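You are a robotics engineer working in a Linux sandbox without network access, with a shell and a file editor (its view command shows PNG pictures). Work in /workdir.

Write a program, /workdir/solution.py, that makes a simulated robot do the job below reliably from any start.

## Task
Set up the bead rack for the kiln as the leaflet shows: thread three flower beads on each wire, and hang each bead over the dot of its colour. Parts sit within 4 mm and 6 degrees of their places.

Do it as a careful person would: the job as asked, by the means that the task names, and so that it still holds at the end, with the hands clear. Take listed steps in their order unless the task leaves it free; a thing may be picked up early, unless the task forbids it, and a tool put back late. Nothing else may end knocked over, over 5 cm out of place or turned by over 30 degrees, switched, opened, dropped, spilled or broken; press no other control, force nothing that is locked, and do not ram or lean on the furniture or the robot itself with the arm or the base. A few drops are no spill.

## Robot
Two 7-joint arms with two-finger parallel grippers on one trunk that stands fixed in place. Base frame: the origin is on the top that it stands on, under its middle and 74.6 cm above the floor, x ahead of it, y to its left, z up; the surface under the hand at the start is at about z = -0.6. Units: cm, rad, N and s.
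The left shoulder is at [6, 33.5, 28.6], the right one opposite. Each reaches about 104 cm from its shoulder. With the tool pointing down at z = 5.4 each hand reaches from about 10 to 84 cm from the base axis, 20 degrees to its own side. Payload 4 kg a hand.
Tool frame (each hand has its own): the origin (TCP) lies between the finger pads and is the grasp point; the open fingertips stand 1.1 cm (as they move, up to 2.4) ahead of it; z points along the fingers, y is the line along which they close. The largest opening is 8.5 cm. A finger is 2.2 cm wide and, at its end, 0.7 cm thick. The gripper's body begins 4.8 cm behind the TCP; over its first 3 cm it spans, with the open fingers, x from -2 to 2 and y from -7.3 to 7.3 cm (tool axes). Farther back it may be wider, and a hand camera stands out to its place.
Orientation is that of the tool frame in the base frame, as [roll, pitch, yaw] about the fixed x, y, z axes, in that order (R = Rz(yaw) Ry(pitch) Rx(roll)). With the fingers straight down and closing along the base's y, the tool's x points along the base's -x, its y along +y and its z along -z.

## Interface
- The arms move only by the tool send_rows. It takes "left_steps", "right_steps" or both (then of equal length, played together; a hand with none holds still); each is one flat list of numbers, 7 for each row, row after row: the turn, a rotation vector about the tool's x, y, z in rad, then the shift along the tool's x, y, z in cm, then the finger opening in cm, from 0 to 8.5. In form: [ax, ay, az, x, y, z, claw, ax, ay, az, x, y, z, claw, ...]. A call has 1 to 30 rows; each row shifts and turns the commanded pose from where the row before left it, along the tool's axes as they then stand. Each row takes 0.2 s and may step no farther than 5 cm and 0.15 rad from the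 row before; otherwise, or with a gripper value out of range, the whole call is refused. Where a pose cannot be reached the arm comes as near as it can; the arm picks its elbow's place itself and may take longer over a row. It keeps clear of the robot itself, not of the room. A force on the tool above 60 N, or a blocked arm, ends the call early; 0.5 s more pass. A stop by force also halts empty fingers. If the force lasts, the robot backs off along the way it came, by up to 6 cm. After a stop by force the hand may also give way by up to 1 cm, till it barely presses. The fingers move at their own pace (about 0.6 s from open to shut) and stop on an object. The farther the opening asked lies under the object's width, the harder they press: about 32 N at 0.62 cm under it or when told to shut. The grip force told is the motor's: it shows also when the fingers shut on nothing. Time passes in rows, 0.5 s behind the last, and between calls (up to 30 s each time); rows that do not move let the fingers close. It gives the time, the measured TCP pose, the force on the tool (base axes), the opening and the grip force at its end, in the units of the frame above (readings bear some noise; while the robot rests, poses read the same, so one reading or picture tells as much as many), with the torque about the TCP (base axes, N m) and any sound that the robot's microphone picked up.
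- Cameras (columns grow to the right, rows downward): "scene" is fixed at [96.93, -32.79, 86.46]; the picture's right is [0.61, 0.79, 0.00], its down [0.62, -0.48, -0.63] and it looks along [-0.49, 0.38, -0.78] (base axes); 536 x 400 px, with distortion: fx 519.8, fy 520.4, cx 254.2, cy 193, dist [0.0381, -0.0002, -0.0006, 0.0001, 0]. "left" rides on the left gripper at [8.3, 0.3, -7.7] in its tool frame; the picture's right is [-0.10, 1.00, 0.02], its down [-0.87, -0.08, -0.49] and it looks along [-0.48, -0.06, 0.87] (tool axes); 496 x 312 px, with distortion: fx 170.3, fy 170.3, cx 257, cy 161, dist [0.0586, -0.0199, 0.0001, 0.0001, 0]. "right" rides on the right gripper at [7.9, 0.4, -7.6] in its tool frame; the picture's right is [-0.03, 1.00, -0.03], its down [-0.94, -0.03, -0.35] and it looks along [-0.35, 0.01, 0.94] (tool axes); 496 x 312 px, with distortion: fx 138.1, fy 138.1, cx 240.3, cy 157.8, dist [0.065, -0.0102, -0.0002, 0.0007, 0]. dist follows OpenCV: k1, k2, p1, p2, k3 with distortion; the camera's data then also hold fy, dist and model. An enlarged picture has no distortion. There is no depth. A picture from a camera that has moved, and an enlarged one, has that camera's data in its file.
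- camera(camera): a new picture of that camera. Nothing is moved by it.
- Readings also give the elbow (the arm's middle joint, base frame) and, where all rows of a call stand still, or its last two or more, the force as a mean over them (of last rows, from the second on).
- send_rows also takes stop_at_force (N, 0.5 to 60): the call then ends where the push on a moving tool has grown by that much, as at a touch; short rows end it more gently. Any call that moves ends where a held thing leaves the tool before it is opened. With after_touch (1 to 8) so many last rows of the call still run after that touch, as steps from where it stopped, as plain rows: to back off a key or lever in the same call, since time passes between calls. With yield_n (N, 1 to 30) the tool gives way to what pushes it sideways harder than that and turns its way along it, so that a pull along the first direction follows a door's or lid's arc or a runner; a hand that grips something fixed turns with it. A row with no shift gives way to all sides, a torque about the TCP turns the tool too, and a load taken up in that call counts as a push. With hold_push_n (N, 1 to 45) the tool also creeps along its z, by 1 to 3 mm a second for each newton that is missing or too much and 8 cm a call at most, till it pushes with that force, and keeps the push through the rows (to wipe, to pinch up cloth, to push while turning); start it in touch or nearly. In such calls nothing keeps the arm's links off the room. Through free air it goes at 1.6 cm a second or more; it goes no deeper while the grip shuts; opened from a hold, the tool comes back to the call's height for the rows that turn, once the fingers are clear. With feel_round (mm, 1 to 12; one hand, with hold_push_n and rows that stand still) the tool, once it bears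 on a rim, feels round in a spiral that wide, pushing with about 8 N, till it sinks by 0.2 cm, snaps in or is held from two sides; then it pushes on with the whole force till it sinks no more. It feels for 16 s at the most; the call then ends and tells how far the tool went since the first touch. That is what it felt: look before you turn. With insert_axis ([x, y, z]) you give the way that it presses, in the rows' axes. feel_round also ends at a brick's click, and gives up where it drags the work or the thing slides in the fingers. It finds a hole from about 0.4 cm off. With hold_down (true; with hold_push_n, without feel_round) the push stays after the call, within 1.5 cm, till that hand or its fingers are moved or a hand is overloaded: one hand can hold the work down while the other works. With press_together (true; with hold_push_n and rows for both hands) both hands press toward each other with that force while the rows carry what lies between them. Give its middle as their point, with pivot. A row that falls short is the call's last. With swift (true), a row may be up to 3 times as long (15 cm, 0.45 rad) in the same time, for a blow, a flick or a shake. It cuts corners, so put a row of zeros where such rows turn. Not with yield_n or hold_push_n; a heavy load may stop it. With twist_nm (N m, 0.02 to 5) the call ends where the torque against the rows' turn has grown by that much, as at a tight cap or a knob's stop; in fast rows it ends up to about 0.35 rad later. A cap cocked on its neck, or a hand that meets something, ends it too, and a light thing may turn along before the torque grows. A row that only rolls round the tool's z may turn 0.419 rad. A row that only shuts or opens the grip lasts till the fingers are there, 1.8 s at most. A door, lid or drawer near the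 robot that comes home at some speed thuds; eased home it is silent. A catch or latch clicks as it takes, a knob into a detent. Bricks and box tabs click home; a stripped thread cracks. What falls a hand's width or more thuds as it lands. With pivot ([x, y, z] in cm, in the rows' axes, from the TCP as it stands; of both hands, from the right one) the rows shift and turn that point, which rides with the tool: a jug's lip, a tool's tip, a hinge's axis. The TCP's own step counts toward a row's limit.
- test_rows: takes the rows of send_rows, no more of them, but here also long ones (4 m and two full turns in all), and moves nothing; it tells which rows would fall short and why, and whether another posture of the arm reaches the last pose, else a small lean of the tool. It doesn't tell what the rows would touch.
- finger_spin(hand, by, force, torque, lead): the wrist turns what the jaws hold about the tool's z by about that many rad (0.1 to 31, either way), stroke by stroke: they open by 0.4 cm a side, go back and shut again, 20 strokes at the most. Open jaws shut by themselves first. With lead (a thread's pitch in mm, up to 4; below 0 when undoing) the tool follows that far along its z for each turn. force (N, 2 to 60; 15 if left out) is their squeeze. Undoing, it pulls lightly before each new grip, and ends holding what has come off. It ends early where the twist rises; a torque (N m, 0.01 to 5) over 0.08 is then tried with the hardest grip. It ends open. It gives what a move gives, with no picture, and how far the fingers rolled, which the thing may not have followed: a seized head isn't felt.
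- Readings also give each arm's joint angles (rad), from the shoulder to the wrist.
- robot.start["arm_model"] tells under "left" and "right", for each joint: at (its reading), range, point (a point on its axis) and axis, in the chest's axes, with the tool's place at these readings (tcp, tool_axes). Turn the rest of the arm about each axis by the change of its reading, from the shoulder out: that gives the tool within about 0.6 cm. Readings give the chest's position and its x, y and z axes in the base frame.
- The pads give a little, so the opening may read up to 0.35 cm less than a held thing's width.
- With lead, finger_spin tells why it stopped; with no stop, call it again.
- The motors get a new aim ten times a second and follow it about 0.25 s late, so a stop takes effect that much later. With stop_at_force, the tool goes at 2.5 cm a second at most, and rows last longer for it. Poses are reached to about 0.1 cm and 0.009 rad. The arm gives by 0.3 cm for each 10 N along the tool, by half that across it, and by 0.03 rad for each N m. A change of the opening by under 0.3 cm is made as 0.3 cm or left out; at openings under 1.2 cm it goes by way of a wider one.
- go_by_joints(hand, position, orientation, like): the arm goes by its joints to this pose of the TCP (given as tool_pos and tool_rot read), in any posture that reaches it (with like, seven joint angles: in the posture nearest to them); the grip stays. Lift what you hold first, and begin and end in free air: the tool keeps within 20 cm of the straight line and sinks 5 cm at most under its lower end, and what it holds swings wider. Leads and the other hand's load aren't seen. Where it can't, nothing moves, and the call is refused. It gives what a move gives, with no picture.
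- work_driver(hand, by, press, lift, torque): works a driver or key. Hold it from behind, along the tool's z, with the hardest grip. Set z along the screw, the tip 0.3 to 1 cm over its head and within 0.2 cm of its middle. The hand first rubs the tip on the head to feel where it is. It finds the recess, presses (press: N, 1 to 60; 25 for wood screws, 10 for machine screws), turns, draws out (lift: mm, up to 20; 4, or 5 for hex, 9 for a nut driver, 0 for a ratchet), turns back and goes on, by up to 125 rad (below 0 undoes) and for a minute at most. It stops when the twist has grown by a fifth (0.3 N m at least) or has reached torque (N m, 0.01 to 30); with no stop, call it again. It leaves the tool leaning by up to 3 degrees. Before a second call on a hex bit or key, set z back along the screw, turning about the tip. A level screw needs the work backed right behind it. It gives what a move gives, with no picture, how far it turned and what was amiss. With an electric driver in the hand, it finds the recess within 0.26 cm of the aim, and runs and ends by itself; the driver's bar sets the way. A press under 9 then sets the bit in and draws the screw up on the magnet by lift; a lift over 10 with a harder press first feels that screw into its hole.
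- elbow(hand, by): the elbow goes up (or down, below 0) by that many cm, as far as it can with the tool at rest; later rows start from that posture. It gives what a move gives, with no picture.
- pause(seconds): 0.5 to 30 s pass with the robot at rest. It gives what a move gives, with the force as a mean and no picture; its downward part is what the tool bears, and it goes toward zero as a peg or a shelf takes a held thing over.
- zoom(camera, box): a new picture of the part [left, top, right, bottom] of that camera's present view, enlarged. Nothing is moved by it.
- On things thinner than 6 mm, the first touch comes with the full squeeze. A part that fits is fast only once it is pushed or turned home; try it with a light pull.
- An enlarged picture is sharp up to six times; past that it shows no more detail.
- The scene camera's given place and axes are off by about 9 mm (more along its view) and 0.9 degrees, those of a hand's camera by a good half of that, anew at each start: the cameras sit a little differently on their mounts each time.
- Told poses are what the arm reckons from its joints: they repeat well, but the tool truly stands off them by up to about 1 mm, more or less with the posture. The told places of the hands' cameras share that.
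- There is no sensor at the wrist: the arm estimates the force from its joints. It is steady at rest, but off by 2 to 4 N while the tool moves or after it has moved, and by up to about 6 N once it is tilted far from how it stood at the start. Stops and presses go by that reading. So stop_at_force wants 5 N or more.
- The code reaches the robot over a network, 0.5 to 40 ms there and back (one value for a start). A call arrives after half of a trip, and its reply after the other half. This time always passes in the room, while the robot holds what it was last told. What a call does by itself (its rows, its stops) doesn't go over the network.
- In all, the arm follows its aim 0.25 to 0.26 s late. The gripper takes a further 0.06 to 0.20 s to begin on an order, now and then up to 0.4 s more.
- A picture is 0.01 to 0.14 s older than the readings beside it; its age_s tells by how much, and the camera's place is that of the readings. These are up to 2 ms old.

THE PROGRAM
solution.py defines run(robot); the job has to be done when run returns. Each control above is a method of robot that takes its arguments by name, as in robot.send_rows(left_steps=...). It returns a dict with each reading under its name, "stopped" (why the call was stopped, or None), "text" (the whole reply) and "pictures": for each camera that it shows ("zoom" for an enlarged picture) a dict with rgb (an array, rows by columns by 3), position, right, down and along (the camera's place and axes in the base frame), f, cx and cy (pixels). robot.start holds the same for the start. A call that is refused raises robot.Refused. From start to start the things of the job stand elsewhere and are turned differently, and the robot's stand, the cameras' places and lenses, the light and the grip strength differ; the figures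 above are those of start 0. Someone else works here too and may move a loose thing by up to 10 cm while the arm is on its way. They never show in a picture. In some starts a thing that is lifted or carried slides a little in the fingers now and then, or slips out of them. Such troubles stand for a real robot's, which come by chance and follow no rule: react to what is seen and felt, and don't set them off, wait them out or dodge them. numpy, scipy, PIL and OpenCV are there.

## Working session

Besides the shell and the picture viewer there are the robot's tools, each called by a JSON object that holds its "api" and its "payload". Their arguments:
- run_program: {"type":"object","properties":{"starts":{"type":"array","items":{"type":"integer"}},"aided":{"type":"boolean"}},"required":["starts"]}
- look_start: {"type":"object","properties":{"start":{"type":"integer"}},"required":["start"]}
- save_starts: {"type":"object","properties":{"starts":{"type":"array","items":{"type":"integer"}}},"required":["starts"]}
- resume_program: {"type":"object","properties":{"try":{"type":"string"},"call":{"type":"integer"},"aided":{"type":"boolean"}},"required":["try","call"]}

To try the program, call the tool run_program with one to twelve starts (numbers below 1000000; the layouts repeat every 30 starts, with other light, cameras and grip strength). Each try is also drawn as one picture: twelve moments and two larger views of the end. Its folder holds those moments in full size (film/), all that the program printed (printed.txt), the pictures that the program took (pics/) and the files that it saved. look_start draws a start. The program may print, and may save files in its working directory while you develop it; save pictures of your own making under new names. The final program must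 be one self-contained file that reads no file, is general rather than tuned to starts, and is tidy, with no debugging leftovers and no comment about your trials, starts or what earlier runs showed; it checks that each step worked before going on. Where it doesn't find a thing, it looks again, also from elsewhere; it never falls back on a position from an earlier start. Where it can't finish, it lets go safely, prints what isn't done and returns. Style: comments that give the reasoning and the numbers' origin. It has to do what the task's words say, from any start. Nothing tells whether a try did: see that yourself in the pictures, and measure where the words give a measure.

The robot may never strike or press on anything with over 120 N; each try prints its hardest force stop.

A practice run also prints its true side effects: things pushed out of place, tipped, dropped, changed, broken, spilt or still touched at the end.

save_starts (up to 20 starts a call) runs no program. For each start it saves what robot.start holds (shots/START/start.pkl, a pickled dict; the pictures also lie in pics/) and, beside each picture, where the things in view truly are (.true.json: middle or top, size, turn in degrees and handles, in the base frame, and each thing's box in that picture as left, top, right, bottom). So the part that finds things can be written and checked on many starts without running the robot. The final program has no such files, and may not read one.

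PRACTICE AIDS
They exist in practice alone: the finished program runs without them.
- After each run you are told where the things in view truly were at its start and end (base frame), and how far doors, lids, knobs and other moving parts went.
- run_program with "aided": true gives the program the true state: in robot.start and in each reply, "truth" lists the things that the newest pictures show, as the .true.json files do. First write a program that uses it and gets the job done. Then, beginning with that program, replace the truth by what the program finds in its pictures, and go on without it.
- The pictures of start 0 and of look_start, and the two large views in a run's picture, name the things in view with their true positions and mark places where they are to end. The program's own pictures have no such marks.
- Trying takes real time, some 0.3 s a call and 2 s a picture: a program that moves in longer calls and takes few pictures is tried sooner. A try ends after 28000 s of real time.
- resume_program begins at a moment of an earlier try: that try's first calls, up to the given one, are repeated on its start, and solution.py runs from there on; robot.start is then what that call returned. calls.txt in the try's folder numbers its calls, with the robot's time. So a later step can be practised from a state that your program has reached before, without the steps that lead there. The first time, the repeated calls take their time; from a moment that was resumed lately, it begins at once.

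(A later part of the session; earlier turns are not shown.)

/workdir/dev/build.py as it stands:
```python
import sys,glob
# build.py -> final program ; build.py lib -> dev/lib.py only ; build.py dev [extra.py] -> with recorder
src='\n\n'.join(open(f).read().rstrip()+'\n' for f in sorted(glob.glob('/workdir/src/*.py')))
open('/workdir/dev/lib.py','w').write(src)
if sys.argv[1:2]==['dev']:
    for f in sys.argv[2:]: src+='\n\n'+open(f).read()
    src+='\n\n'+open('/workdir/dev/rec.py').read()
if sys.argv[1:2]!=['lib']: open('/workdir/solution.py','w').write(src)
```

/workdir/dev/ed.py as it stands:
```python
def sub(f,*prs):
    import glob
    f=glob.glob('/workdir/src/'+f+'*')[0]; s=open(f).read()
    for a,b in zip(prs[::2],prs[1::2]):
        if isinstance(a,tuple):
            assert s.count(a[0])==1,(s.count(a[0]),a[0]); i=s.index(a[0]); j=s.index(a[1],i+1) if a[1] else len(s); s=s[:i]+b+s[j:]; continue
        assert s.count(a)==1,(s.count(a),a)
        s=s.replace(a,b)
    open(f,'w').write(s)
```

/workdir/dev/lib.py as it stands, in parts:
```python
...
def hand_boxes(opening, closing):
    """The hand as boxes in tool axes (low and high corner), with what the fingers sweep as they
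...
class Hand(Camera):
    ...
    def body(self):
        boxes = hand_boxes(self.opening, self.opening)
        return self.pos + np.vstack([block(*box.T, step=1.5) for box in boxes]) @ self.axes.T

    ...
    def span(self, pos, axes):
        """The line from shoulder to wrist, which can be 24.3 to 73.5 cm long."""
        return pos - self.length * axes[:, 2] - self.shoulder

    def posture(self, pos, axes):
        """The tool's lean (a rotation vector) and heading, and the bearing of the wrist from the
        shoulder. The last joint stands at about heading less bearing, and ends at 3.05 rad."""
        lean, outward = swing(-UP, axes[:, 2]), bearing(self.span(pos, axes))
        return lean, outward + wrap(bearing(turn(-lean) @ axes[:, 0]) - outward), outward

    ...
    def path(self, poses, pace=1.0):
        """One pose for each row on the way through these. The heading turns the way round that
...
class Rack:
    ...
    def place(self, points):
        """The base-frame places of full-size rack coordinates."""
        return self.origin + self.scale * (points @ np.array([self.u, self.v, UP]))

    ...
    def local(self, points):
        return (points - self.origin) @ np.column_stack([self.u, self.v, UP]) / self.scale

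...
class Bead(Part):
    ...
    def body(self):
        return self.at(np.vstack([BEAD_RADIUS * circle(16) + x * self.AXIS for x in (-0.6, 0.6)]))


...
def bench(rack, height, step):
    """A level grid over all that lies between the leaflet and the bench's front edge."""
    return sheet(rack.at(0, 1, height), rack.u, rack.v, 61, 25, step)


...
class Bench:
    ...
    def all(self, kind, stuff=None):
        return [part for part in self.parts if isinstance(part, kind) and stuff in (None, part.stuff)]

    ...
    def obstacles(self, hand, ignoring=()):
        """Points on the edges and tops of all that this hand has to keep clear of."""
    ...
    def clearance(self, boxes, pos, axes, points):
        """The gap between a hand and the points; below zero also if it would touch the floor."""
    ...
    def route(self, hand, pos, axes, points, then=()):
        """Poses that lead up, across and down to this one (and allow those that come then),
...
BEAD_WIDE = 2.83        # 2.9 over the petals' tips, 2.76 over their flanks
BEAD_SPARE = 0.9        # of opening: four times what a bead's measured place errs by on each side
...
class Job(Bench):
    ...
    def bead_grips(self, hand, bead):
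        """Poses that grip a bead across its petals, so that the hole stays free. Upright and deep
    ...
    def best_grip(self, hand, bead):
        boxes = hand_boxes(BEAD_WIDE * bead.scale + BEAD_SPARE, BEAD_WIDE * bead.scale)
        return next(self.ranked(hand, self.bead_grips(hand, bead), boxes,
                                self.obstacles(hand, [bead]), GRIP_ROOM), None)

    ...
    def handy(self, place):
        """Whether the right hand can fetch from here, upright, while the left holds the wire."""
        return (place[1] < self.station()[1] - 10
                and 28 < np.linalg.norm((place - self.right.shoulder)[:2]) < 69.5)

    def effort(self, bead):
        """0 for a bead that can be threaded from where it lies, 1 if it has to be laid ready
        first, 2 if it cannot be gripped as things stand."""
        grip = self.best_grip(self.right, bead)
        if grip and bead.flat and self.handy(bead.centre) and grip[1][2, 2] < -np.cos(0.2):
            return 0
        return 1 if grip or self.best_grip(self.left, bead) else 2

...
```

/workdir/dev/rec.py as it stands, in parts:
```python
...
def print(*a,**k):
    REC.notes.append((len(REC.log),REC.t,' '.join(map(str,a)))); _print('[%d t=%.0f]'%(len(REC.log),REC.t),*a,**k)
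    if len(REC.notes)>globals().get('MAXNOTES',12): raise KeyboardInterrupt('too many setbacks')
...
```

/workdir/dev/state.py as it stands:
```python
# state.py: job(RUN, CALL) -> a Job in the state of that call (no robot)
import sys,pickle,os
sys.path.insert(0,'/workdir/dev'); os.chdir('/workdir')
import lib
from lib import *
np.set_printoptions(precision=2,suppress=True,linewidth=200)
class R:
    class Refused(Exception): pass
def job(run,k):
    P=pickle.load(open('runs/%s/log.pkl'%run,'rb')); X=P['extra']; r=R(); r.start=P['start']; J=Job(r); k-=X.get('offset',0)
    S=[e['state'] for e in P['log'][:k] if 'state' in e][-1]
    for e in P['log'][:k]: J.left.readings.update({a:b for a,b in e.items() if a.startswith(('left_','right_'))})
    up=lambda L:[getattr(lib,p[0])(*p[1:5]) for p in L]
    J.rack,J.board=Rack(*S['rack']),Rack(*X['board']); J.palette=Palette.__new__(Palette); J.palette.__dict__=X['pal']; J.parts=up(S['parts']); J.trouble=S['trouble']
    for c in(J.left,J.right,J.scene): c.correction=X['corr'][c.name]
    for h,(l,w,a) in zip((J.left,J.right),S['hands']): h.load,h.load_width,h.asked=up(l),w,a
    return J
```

```bash
cd /workdir && grep -n "obstacles" src/*.py; python3 - <<'EOF'
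import sys; sys.path.insert(0,'/workdir/dev')
from ed import sub
sub('40','''    def obstacles(self, hand, ignoring=()):
        """Points on the edges and tops of all that this hand has to keep clear of."""''','''    def obstacles(self, ignoring=()):
        """Points on the edges and tops of all that stands on the bench."""''',
('''        other = self.other(hand)
        parts = [other,''','    def clearance'),'''        return np.vstack([self.board.place(np.vstack([*board, leaflet])),
                          self.rack.place(np.vstack(foot)),
                          *(part.body() for part in self.parts if part not in ignoring)])

    def surroundings(self, hand, ignoring=()):
        """All that this hand has to keep clear of now: also the other hand and its load."""
        other = self.other(hand)
        held = [part for part in other.held() if not any(map(part.coincides, ignoring))]
        return np.vstack([self.obstacles(ignoring), *(each.body() for each in (other, *held))])

''',
'points = self.obstacles(hand, ignoring)\n        boxes','points = self.surroundings(hand, ignoring)\n        boxes',
'self.route(hand, pos, axes, self.obstacles(hand))','self.route(hand, pos, axes, self.surroundings(hand))',
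'blockers = self.obstacles(hand, ignoring) - target','blockers = self.obstacles(ignoring) - target')
sub('50','KDTree(self.obstacles(hand)[:, :2])','KDTree(self.obstacles()[:, :2])',
'KDTree(self.obstacles(hand, [part])[:, :2])','KDTree(self.obstacles([part])[:, :2])',
'self.obstacles(hand, [bead])','self.obstacles([bead])',
'self.obstacles(left)','self.surroundings(left)')
EOF
python3 dev/build.py lib; python3 - <<'EOF'
import sys; sys.path.insert(0,'/workdir/dev')
from state import *
J=job('019_start7',256)
for b in J.all(Bead):
    g=J.best_grip(J.right,b)
    print(b.stuff,b.centre,J.board.local(b.centre),J.handy(b.centre),J.effort(b),b.flat,g and g[1][2,2], np.linalg.norm((b.centre-J.right.shoulder)[:2]))
b=J.all(Bead)[5]; print(b.axis, J.left.shoulder, J.left.length)
for c,p,a in sorted(J.bead_grips(J.left,b),key=lambda o:o[0]):
    _,h,o=J.left.posture(p,a)
    boxes = hand_boxes(BEAD_WIDE * b.scale + BEAD_SPARE, BEAD_WIDE * b.scale)
    sp=np.linalg.norm(J.left.span(p,a))
    if sp<73: print('%.1f'%c,p,a[:,2],'%.1f %.2f'%(sp,h-o),'%.2f'%J.clearance(boxes,p,a,J.obstacles([b])))
EOF
```

```text
src/40_bench.py:27:    def obstacles(self, hand, ignoring=()):
src/40_bench.py:108:        points = self.obstacles(hand, ignoring)
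src/40_bench.py:122:            poses = self.route(hand, pos, axes, self.obstacles(hand))
src/40_bench.py:137:        blockers = self.obstacles(hand, ignoring) - target
src/50_job.py:106:        things, options = KDTree(self.obstacles(hand)[:, :2]), []
src/50_job.py:129:        body, things = part.body(), KDTree(self.obstacles(hand, [part])[:, :2])
src/50_job.py:274:                                self.obstacles(hand, [bead]), GRIP_ROOM), None)
src/50_job.py:390:        boxes, points = hand_boxes(left.opening, 0), self.obstacles(left)
pink [51.24 -9.51  1.03] [ 1.21 13.91  0.7 ] False 1 True -1.0 50.981108776676706
pink [ 10.42 -15.41   1.03] [-33.14 -10.72   0.7 ] False 1 True -0.955336489125606 18.14007170520287
pink [ 19.81 -29.21   1.03] [-36.     6.14   0.7 ] False 1 True -0.8775825618903728 14.334286242898276
blue [  9.07 -19.66   1.03] [-37.16  -8.55   0.7 ] False 1 True -0.8775825618903728 13.693134928798024
yellow [ 25.79 -31.78   1.03] [-33.42  12.29   0.7 ] False 1 True -0.955336489125606 19.83500537386484
yellow [72.71  5.26  0.51] [27.57 18.26  0.17] False 2 False None 76.91169275663128
blue [ 35.74 -19.13   1.03] [-17.07  10.01   0.7 ] True 0 True -1.0 32.82602859650102
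blue [ 29.49 -16.84   1.03] [-20.07   3.88   0.7 ] True 0 True -1.0 28.514933796436363
yellow [ 27.69 -10.64   1.03] [-16.99  -1.98   0.7 ] True 0 True -1.0 31.156090644133325
[ 0.45 -0.46  0.77] [ 5.99 33.   28.6 ] 30.950008076958557
1.1 [72.71  5.26  2.37] [ 0.  0. -1.] 72.4 2.74 -1.00
1.5 [72.71  5.26  2.37] [ 0.  0. -1.] 72.4 2.59 -1.00
1.6 [72.71  5.26  2.37] [ 0.  0. -1.] 72.4 2.89 -1.00
2.0 [72.52  5.45  2.34] [ 0.1  -0.11 -0.99] 67.9 2.71 -1.00
2.0 [72.71  5.26  2.37] [ 0.  0. -1.] 72.4 -0.40 -1.00
2.1 [72.71  5.26  2.61] [ 0.  0. -1.] 72.4 2.74 -1.00
2.2 [72.55  5.03  2.34] [ 0.09  0.12 -0.99] 71.3 2.96 -1.00
2.4 [72.55  5.48  2.34] [ 0.09 -0.12 -0.99] 68.3 2.55 -1.00
2.4 [72.71  5.26  2.37] [ 0.  0. -1.] 72.4 -0.25 -1.00
2.5 [72.71  5.26  2.61] [ 0.  0. -1.] 72.4 2.59 -1.00
2.5 [72.49  5.42  2.34] [ 0.12 -0.09 -0.99] 67.7 2.87 -1.00
2.6 [72.71  5.26  2.37] [ 0.  0. -1.] 72.4 -0.55 -1.00
2.6 [72.51  5.06  2.34] [ 0.11  0.1  -0.99] 70.6 2.80 -1.00
2.6 [72.71  5.26  2.61] [ 0.  0. -1.] 72.4 2.89 -1.00
2.7 [72.52  5.45  2.34] [ 0.1  -0.11 -0.99] 67.9 -0.43 -1.00
2.8 [72.78  5.64  2.32] [-0.03 -0.21 -0.98] 71.1 2.48 -1.00
2.9 [72.33  5.65  2.28] [ 0.21 -0.21 -0.96] 63.5 2.68 -1.00
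2.9 [72.55  5.03  2.34] [ 0.09  0.12 -0.99] 71.3 -0.18 -1.00
3.0 [72.49  5.48  2.59] [ 0.1  -0.11 -0.99] 67.9 2.71 -1.00
3.0 [72.49  5.09  2.34] [ 0.12  0.09 -0.99] 70.0 2.65 -1.00
3.0 [72.33  5.2   2.32] [ 0.21  0.03 -0.98] 66.6 2.96 -1.00
3.0 [72.71  5.26  2.61] [ 0.  0. -1.] 72.4 -0.40 -1.00
3.1 [72.49  5.42  2.34] [ 0.12 -0.09 -0.99] 67.7 -0.27 -1.00
3.1 [72.71  5.26  2.85] [ 0.  0. -1.] 72.4 2.74 0.16
3.2 [72.52  5.01  2.59] [ 0.09  0.12 -0.99] 71.3 2.96 -1.00
3.2 [72.55  5.48  2.34] [ 0.09 -0.12 -0.99] 68.3 -0.59 -1.00
3.3 [72.39  5.7   2.28] [ 0.17 -0.24 -0.96] 64.3 2.51 -1.00
3.3 [72.33  5.65  2.28] [ 0.21 -0.21 -0.96] 63.5 -0.46 -1.00
3.4 [72.72  5.65  2.32] [-0.   -0.21 -0.98] 70.1 2.64 -1.00
3.4 [72.53  5.51  2.59] [ 0.09 -0.12 -0.99] 68.3 2.55 -1.00
3.4 [72.71  5.26  2.61] [ 0.  0. -1.] 72.4 -0.25 -1.00
3.4 [72.32  5.26  2.32] [ 0.21 -0.   -0.98] 66.1 2.79 -1.00
3.4 [72.27  5.58  2.28] [ 0.24 -0.18 -0.96] 63.0 2.85 -1.00
3.5 [72.51  5.06  2.34] [ 0.11  0.1  -0.99] 70.6 -0.34 -1.00
3.5 [72.71  5.26  2.85] [ 0.  0. -1.] 72.4 2.59 0.16
3.5 [72.33  5.2   2.32] [ 0.21  0.03 -0.98] 66.6 -0.19 -1.00
3.5 [72.46  5.44  2.59] [ 0.12 -0.09 -0.99] 67.6 2.87 -1.00
3.6 [72.71  5.26  2.61] [ 0.  0. -1.] 72.4 -0.55 -1.00
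3.6 [72.49  5.04  2.59] [ 0.11  0.1  -0.99] 70.6 2.81 -1.00
3.6 [72.71  5.26  2.85] [ 0.  0. -1.] 72.4 2.89 0.16
3.7 [72.49  5.48  2.59] [ 0.1  -0.11 -0.99] 67.9 -0.43 -1.00
3.7 [72.27  5.58  2.28] [ 0.24 -0.18 -0.96] 63.0 -0.29 -1.00
3.7 [72.62  5.86  2.26] [ 0.05 -0.32 -0.94] 67.4 2.43 -1.00
3.7 [72.78  5.64  2.32] [-0.03 -0.21 -0.98] 71.1 -0.66 -1.00
3.8 [72.33  5.32  2.32] [ 0.21 -0.03 -0.98] 65.7 2.63 -1.00
3.8 [72.78  5.69  2.56] [-0.03 -0.21 -0.98] 71.1 2.48 -1.00
3.9 [72.39  5.7   2.28] [ 0.17 -0.24 -0.96] 64.3 -0.63 -1.00
3.9 [72.28  5.7   2.52] [ 0.21 -0.21 -0.96] 63.5 2.68 -1.00
3.9 [72.66  5.64  2.32] [ 0.03 -0.21 -0.98] 69.2 2.79 -1.00
3.9 [72.11  5.36  2.26] [ 0.32 -0.06 -0.94] 61.9 2.95 -1.00
3.9 [72.52  5.01  2.59] [ 0.09  0.12 -0.99] 71.3 -0.18 -1.00
4.0 [72.49  5.09  2.34] [ 0.12  0.09 -0.99] 70.0 -0.49 -1.00
4.0 [72.47  5.51  2.83] [ 0.1  -0.11 -0.99] 67.9 2.71 -1.00
4.0 [72.46  5.07  2.59] [ 0.12  0.09 -0.99] 70.0 2.65 -1.00
4.0 [72.28  5.19  2.56] [ 0.21  0.03 -0.98] 66.5 2.96 -1.00
4.0 [72.71  5.26  2.85] [ 0.  0. -1.] 72.4 -0.40 0.16
4.1 [72.32  5.26  2.32] [ 0.21 -0.   -0.98] 66.1 -0.35 -1.00
4.1 [72.09  5.89  2.14] [ 0.34 -0.34 -0.88] 58.1 2.64 -1.00
4.1 [72.46  5.44  2.59] [ 0.12 -0.09 -0.99] 67.6 -0.27 -1.00
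4.1 [72.09  5.89  2.14] [ 0.34 -0.34 -0.88] 58.1 -0.51 -1.00
4.1 [72.72  5.65  2.32] [-0.   -0.21 -0.98] 70.1 -0.50 -1.00
4.1 [72.53  5.84  2.26] [ 0.1  -0.31 -0.94] 65.9 2.59 -1.00
4.2 [72.11  5.36  2.26] [ 0.32 -0.06 -0.94] 61.9 -0.19 -1.00
4.2 [72.5   4.98  2.83] [ 0.09  0.12 -0.99] 71.4 2.96 -1.00
4.2 [72.14  5.45  2.26] [ 0.31 -0.1  -0.94] 61.6 2.78 -1.00
4.2 [72.53  5.51  2.59] [ 0.09 -0.12 -0.99] 68.3 -0.59 -1.00
4.3 [72.35  5.76  2.52] [ 0.17 -0.24 -0.96] 64.2 2.51 -1.00
4.3 [72.28  5.7   2.52] [ 0.21 -0.21 -0.96] 63.5 -0.46 -1.00
4.4 [72.72  5.7   2.56] [-0.   -0.21 -0.98] 70.1 2.64 -1.00
4.4 [72.51  5.54  2.83] [ 0.09 -0.12 -0.99] 68.2 2.55 -1.00
4.4 [72.71  5.26  2.85] [ 0.  0. -1.] 72.4 -0.25 0.16
4.4 [72.27  5.26  2.56] [ 0.21 -0.   -0.98] 66.0 2.79 -1.00
4.4 [72.62  5.86  2.26] [ 0.05 -0.32 -0.94] 67.4 -0.71 -1.00
4.4 [72.22  5.63  2.52] [ 0.24 -0.18 -0.96] 62.9 2.85 -1.00
4.5 [72.66  5.64  2.32] [ 0.03 -0.21 -0.98] 69.2 -0.35 -1.00
4.5 [72.19  5.98  2.14] [ 0.28 -0.39 -0.88] 59.4 2.45 -1.00
4.5 [72.49  5.04  2.59] [ 0.11  0.1  -0.99] 70.6 -0.34 -1.00
4.5 [72.    5.79  2.14] [ 0.38 -0.29 -0.88] 57.2 -0.32 -1.00
4.5 [72.28  5.19  2.56] [ 0.21  0.03 -0.98] 66.5 -0.19 -1.00
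4.5 [72.43  5.47  2.83] [ 0.12 -0.09 -0.99] 67.6 2.87 -1.00
4.6 [72.33  5.32  2.32] [ 0.21 -0.03 -0.98] 65.7 -0.51 -1.00
4.6 [72.71  5.26  2.85] [ 0.  0. -1.] 72.4 -0.55 0.16
4.6 [72.14  5.45  2.26] [ 0.31 -0.1  -0.94] 61.6 -0.37 -1.00
4.6 [72.46  5.01  2.83] [ 0.11  0.1  -0.99] 70.6 2.81 -1.00
4.6 [72.    5.79  2.14] [ 0.38 -0.29 -0.88] 57.2 2.82 -1.00
4.6 [72.17  5.53  2.26] [ 0.29 -0.15 -0.94] 61.6 2.60 -1.00
4.7 [72.53  5.84  2.26] [ 0.1  -0.31 -0.94] 65.9 -0.55 -1.00
4.7 [72.19  5.98  2.14] [ 0.28 -0.39 -0.88] 59.4 -0.69 -1.00
4.7 [72.47  5.51  2.83] [ 0.1  -0.11 -0.99] 67.9 -0.43 -1.00
4.7 [72.45  5.8   2.26] [ 0.14 -0.3  -0.94] 64.7 2.76 -1.00
4.7 [72.22  5.63  2.52] [ 0.24 -0.18 -0.96] 62.9 -0.29 -1.00
4.7 [72.61  5.94  2.49] [ 0.05 -0.32 -0.94] 67.3 2.43 -1.00
4.7 [72.78  5.69  2.56] [-0.03 -0.21 -0.98] 71.1 -0.66 -1.00
4.8 [72.28  5.32  2.56] [ 0.21 -0.03 -0.98] 65.7 2.63 -1.00
4.8 [72.79  5.74  2.8 ] [-0.03 -0.21 -0.98] 71.1 2.48 -1.00
4.9 [72.35  5.76  2.52] [ 0.17 -0.24 -0.96] 64.2 -0.63 -1.00
4.9 [72.23  5.75  2.75] [ 0.21 -0.21 -0.96] 63.4 2.68 -1.00
4.9 [71.88  6.11  1.93] [ 0.45 -0.46 -0.76] 53.5 -0.56 -1.00
4.9 [72.65  5.69  2.56] [ 0.03 -0.21 -0.98] 69.1 2.79 -1.00
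4.9 [72.03  5.37  2.49] [ 0.32 -0.06 -0.94] 61.8 2.95 -1.00
4.9 [72.5   4.98  2.83] [ 0.09  0.12 -0.99] 71.4 -0.18 -1.00
5.0 [72.46  5.07  2.59] [ 0.12  0.09 -0.99] 70.0 -0.49 -1.00
5.0 [72.45  5.8   2.26] [ 0.14 -0.3  -0.94] 64.7 -0.38 -1.00
5.0 [72.43  5.05  2.83] [ 0.12  0.09 -0.99] 70.0 2.65 -1.00
5.0 [72.23  5.18  2.8 ] [ 0.21  0.03 -0.98] 66.5 2.96 -1.00
5.0 [72.42  6.13  2.12] [ 0.16 -0.47 -0.87] 62.8 2.36 -1.00
5.1 [72.27  5.26  2.56] [ 0.21 -0.   -0.98] 66.0 -0.35 -1.00
5.1 [72.01  5.97  2.35] [ 0.34 -0.34 -0.88] 58.0 2.63 -1.00
5.1 [72.43  5.47  2.83] [ 0.12 -0.09 -0.99] 67.6 -0.27 -1.00
5.1 [71.84  5.56  2.12] [ 0.47 -0.17 -0.87] 56.0 -0.20 -1.00
5.1 [72.17  5.53  2.26] [ 0.29 -0.15 -0.94] 61.6 -0.54 -1.00
5.1 [72.01  5.97  2.35] [ 0.34 -0.34 -0.88] 58.0 -0.51 -1.00
5.1 [72.72  5.7   2.56] [-0.   -0.21 -0.98] 70.1 -0.50 -1.00
5.1 [72.51  5.91  2.49] [ 0.1  -0.31 -0.94] 65.9 2.59 -1.00
5.2 [72.03  5.37  2.49] [ 0.32 -0.06 -0.94] 61.8 -0.19 -1.00
5.2 [72.3   6.08  2.12] [ 0.23 -0.44 -0.87] 60.8 2.53 -1.00
5.2 [72.06  5.47  2.49] [ 0.31 -0.1  -0.94] 61.5 2.78 -1.00
5.2 [72.51  5.54  2.83] [ 0.09 -0.12 -0.99] 68.2 -0.59 -1.00
5.2 [71.9   5.69  2.12] [ 0.44 -0.23 -0.87] 56.1 -0.39 -1.00
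5.3 [71.76  5.97  1.93] [ 0.51 -0.39 -0.76] 52.1 -0.35 -1.00
5.3 [71.84  5.56  2.12] [ 0.47 -0.17 -0.87] 56.0 2.95 -1.00
5.3 [71.9   5.69  2.12] [ 0.44 -0.23 -0.87] 56.1 2.75 -1.00
5.3 [72.31  5.82  2.75] [ 0.17 -0.24 -0.96] 64.2 2.51 -1.00
5.3 [72.23  5.75  2.75] [ 0.21 -0.21 -0.96] 63.4 -0.46 -1.00
5.3 [72.3   6.08  2.12] [ 0.23 -0.44 -0.87] 60.8 -0.61 -1.00
5.4 [72.72  5.75  2.8 ] [-0.   -0.21 -0.98] 70.1 2.64 -1.00
5.4 [72.42  6.13  2.12] [ 0.16 -0.47 -0.87] 62.8 -0.79 -1.00
5.4 [72.22  5.26  2.8 ] [ 0.21 -0.   -0.98] 66.0 2.79 -1.00
5.4 [72.61  5.94  2.49] [ 0.05 -0.32 -0.94] 67.3 -0.71 -1.00
5.4 [72.16  5.67  2.75] [ 0.24 -0.18 -0.96] 62.9 2.85 -1.00
5.4 [72.01  6.22  1.93] [ 0.38 -0.52 -0.76] 55.5 -0.75 -1.00
5.5 [72.65  5.69  2.56] [ 0.03 -0.21 -0.98] 69.1 -0.35 -1.00
5.5 [72.12  6.07  2.35] [ 0.28 -0.39 -0.88] 59.3 2.45 -1.00
5.5 [72.46  5.01  2.83] [ 0.11  0.1  -0.99] 70.6 -0.34 -1.00
5.5 [71.91  5.86  2.35] [ 0.38 -0.29 -0.88] 57.1 -0.32 -1.00
5.5 [72.23  5.18  2.8 ] [ 0.21  0.03 -0.98] 66.5 -0.19 -1.00
5.6 [72.28  5.32  2.56] [ 0.21 -0.03 -0.98] 65.7 -0.51 -1.00
5.6 [72.06  5.47  2.49] [ 0.31 -0.1  -0.94] 61.5 -0.37 -1.00
5.6 [71.91  5.86  2.35] [ 0.38 -0.29 -0.88] 57.1 2.82 -1.00
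5.6 [72.1   5.57  2.49] [ 0.29 -0.15 -0.94] 61.5 2.60 -1.00
5.7 [72.51  5.91  2.49] [ 0.1  -0.31 -0.94] 65.9 -0.55 -1.00
5.7 [72.12  6.07  2.35] [ 0.28 -0.39 -0.88] 59.3 -0.69 -1.00
5.7 [71.97  5.81  2.12] [ 0.4  -0.3  -0.87] 56.6 2.56 -1.00
5.7 [72.18  6.    2.12] [ 0.29 -0.4  -0.87] 59.0 -0.44 -1.00
5.7 [72.41  5.87  2.49] [ 0.14 -0.3  -0.94] 64.6 2.76 -1.00
5.7 [72.16  5.67  2.75] [ 0.24 -0.18 -0.96] 62.9 -0.29 -1.00
5.7 [72.18  6.    2.12] [ 0.29 -0.4  -0.87] 59.0 2.71 -1.00
5.7 [72.6   6.01  2.72] [ 0.05 -0.32 -0.94] 67.3 2.43 -1.00
5.7 [72.79  5.74  2.8 ] [-0.03 -0.21 -0.98] 71.1 -0.66 -1.00
5.8 [71.97  5.81  2.12] [ 0.4  -0.3  -0.87] 56.6 -0.58 -1.00
5.8 [72.23  5.33  2.8 ] [ 0.21 -0.03 -0.98] 65.6 2.63 -1.00
5.9 [71.69  5.9   1.91] [ 0.55 -0.35 -0.76] 51.3 -0.42 -1.00
5.9 [72.31  5.82  2.75] [ 0.17 -0.24 -0.96] 64.2 -0.63 -1.00
5.9 [71.77  6.22  2.12] [ 0.45 -0.46 -0.76] 53.4 -0.56 -1.00
5.9 [72.65  5.74  2.8 ] [ 0.03 -0.21 -0.98] 69.1 2.79 -1.00
5.9 [71.96  5.39  2.72] [ 0.32 -0.06 -0.94] 61.7 2.95 -1.00
6.0 [72.08  6.29  1.91] [ 0.34 -0.56 -0.76] 56.5 -0.68 -1.00
6.0 [72.43  5.05  2.83] [ 0.12  0.09 -0.99] 70.0 -0.49 -1.00
6.0 [71.6   5.74  1.91] [ 0.6  -0.26 -0.76] 50.9 -0.20 -1.00
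6.0 [72.41  5.87  2.49] [ 0.14 -0.3  -0.94] 64.6 -0.38 -1.00
6.0 [72.38  6.24  2.33] [ 0.16 -0.47 -0.87] 62.7 2.35 -1.00
6.1 [72.22  5.26  2.8 ] [ 0.21 -0.   -0.98] 66.0 -0.35 -1.00
6.1 [71.93  6.06  2.57] [ 0.34 -0.34 -0.88] 57.9 2.63 -1.00
6.1 [71.73  5.6   2.33] [ 0.47 -0.17 -0.87] 55.9 -0.20 -1.00
6.1 [72.1   5.57  2.49] [ 0.29 -0.15 -0.94] 61.5 -0.54 -1.00
6.1 [71.93  6.06  2.57] [ 0.34 -0.34 -0.88] 57.9 -0.51 -1.00
6.1 [72.72  5.75  2.8 ] [-0.   -0.21 -0.98] 70.1 -0.51 -1.00
6.1 [72.48  5.99  2.72] [ 0.1  -0.31 -0.94] 65.9 2.59 -1.00
6.2 [71.96  5.39  2.72] [ 0.32 -0.06 -0.94] 61.7 -0.19 -1.00
6.2 [72.24  6.18  2.33] [ 0.23 -0.44 -0.87] 60.7 2.53 -1.00
6.2 [71.98  5.5   2.72] [ 0.31 -0.1  -0.94] 61.5 2.78 -1.00
6.2 [71.79  5.75  2.33] [ 0.44 -0.23 -0.87] 55.9 -0.39 -1.00
6.3 [71.63  6.07  2.12] [ 0.51 -0.39 -0.76] 52.0 -0.35 -1.00
6.3 [71.73  5.6   2.33] [ 0.47 -0.17 -0.87] 55.9 2.95 -1.00
6.3 [71.79  5.75  2.33] [ 0.44 -0.23 -0.87] 55.9 2.75 -1.00
6.3 [72.25  6.37  1.91] [ 0.25 -0.6  -0.76] 59.1 -0.86 -1.00
6.3 [71.94  6.19  1.91] [ 0.42 -0.5  -0.76] 54.3 -0.49 -1.00
6.3 [72.24  6.18  2.33] [ 0.23 -0.44 -0.87] 60.7 -0.62 -1.00
6.4 [72.38  6.24  2.33] [ 0.16 -0.47 -0.87] 62.7 -0.79 -1.00
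6.4 [71.8   6.05  1.91] [ 0.49 -0.43 -0.76] 52.4 -0.63 -1.00
6.4 [72.6   6.01  2.72] [ 0.05 -0.32 -0.94] 67.3 -0.71 -1.00
6.4 [71.92  6.35  2.12] [ 0.38 -0.52 -0.76] 55.3 -0.75 -1.00
6.5 [72.65  5.74  2.8 ] [ 0.03 -0.21 -0.98] 69.1 -0.35 -1.00
6.5 [72.06  6.17  2.57] [ 0.28 -0.39 -0.88] 59.3 2.45 -1.00
6.5 [71.82  5.93  2.57] [ 0.38 -0.29 -0.88] 56.9 -0.32 -1.00
6.6 [72.23  5.33  2.8 ] [ 0.21 -0.03 -0.98] 65.6 -0.51 -1.00
6.6 [71.98  5.5   2.72] [ 0.31 -0.1  -0.94] 61.5 -0.37 -1.00
6.6 [71.82  5.93  2.57] [ 0.38 -0.29 -0.88] 56.9 2.82 -1.00
6.6 [72.03  5.61  2.72] [ 0.29 -0.15 -0.94] 61.5 2.60 -1.00
6.7 [72.48  5.99  2.72] [ 0.1  -0.31 -0.94] 65.9 -0.55 -1.00
6.7 [72.06  6.17  2.57] [ 0.28 -0.39 -0.88] 59.3 -0.69 -1.00
6.7 [71.88  5.88  2.33] [ 0.4  -0.3  -0.87] 56.5 2.56 -1.00
6.7 [72.11  6.1   2.33] [ 0.29 -0.4  -0.87] 59.0 -0.44 -1.00
6.7 [72.38  5.95  2.72] [ 0.14 -0.3  -0.94] 64.6 2.76 -1.00
6.7 [72.11  6.1   2.33] [ 0.29 -0.4  -0.87] 59.0 2.70 -1.00
6.8 [71.88  5.88  2.33] [ 0.4  -0.3  -0.87] 56.5 -0.58 -1.00
6.9 [71.55  5.99  2.1 ] [ 0.55 -0.35 -0.76] 51.2 -0.42 -1.00
6.9 [71.66  6.33  2.3 ] [ 0.45 -0.46 -0.76] 53.2 -0.56 -1.00
7.0 [72.    6.43  2.1 ] [ 0.34 -0.56 -0.76] 56.4 -0.68 -1.00
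7.0 [71.46  5.81  2.1 ] [ 0.6  -0.26 -0.76] 50.7 -0.20 -1.00
7.0 [72.38  5.95  2.72] [ 0.14 -0.3  -0.94] 64.6 -0.39 -1.00
7.0 [72.35  6.36  2.54] [ 0.16 -0.47 -0.87] 62.7 2.35 -1.00
7.1 [71.62  5.64  2.54] [ 0.47 -0.17 -0.87] 55.8 -0.20 -1.00
7.1 [72.03  5.61  2.72] [ 0.29 -0.15 -0.94] 61.5 -0.54 -1.00
7.2 [72.19  6.29  2.54] [ 0.23 -0.44 -0.87] 60.6 2.52 -1.00
7.2 [71.69  5.8   2.54] [ 0.44 -0.23 -0.87] 55.8 -0.39 -1.00
7.3 [71.51  6.16  2.3 ] [ 0.51 -0.39 -0.76] 51.8 -0.35 -1.00
7.3 [71.62  5.64  2.54] [ 0.47 -0.17 -0.87] 55.8 2.95 -1.00
7.3 [71.69  5.8   2.54] [ 0.44 -0.23 -0.87] 55.8 2.75 -1.00
7.3 [72.18  6.52  2.1 ] [ 0.25 -0.6  -0.76] 59.0 -0.87 -1.00
7.3 [71.83  6.31  2.1 ] [ 0.42 -0.5  -0.76] 54.1 -0.49 -1.00
7.3 [72.19  6.29  2.54] [ 0.23 -0.44 -0.87] 60.6 -0.62 -1.00
7.4 [72.35  6.36  2.54] [ 0.16 -0.47 -0.87] 62.7 -0.79 -1.00
7.4 [71.68  6.15  2.1 ] [ 0.49 -0.43 -0.76] 52.3 -0.63 -1.00
7.4 [71.83  6.48  2.3 ] [ 0.38 -0.52 -0.76] 55.2 -0.76 -1.00
7.7 [71.78  5.95  2.54] [ 0.4  -0.3  -0.87] 56.4 2.56 -1.00
7.7 [72.04  6.2   2.54] [ 0.29 -0.4  -0.87] 58.9 -0.44 -1.00
7.7 [72.04  6.2   2.54] [ 0.29 -0.4  -0.87] 58.9 2.70 -1.00
7.8 [71.78  5.95  2.54] [ 0.4  -0.3  -0.87] 56.4 -0.58 -1.00
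7.9 [71.42  6.07  2.28] [ 0.55 -0.35 -0.76] 51.0 -0.42 -1.00
8.0 [71.92  6.56  2.28] [ 0.34 -0.56 -0.76] 56.2 -0.69 -1.00
8.0 [71.31  5.87  2.28] [ 0.6  -0.26 -0.76] 50.6 -0.20 -1.00
8.3 [72.12  6.67  2.28] [ 0.25 -0.6  -0.76] 58.9 -0.87 -1.00
8.3 [71.73  6.43  2.28] [ 0.42 -0.5  -0.76] 54.0 -0.49 -1.00
8.4 [71.56  6.26  2.28] [ 0.49 -0.43 -0.76] 52.1 -0.63 -1.00
```

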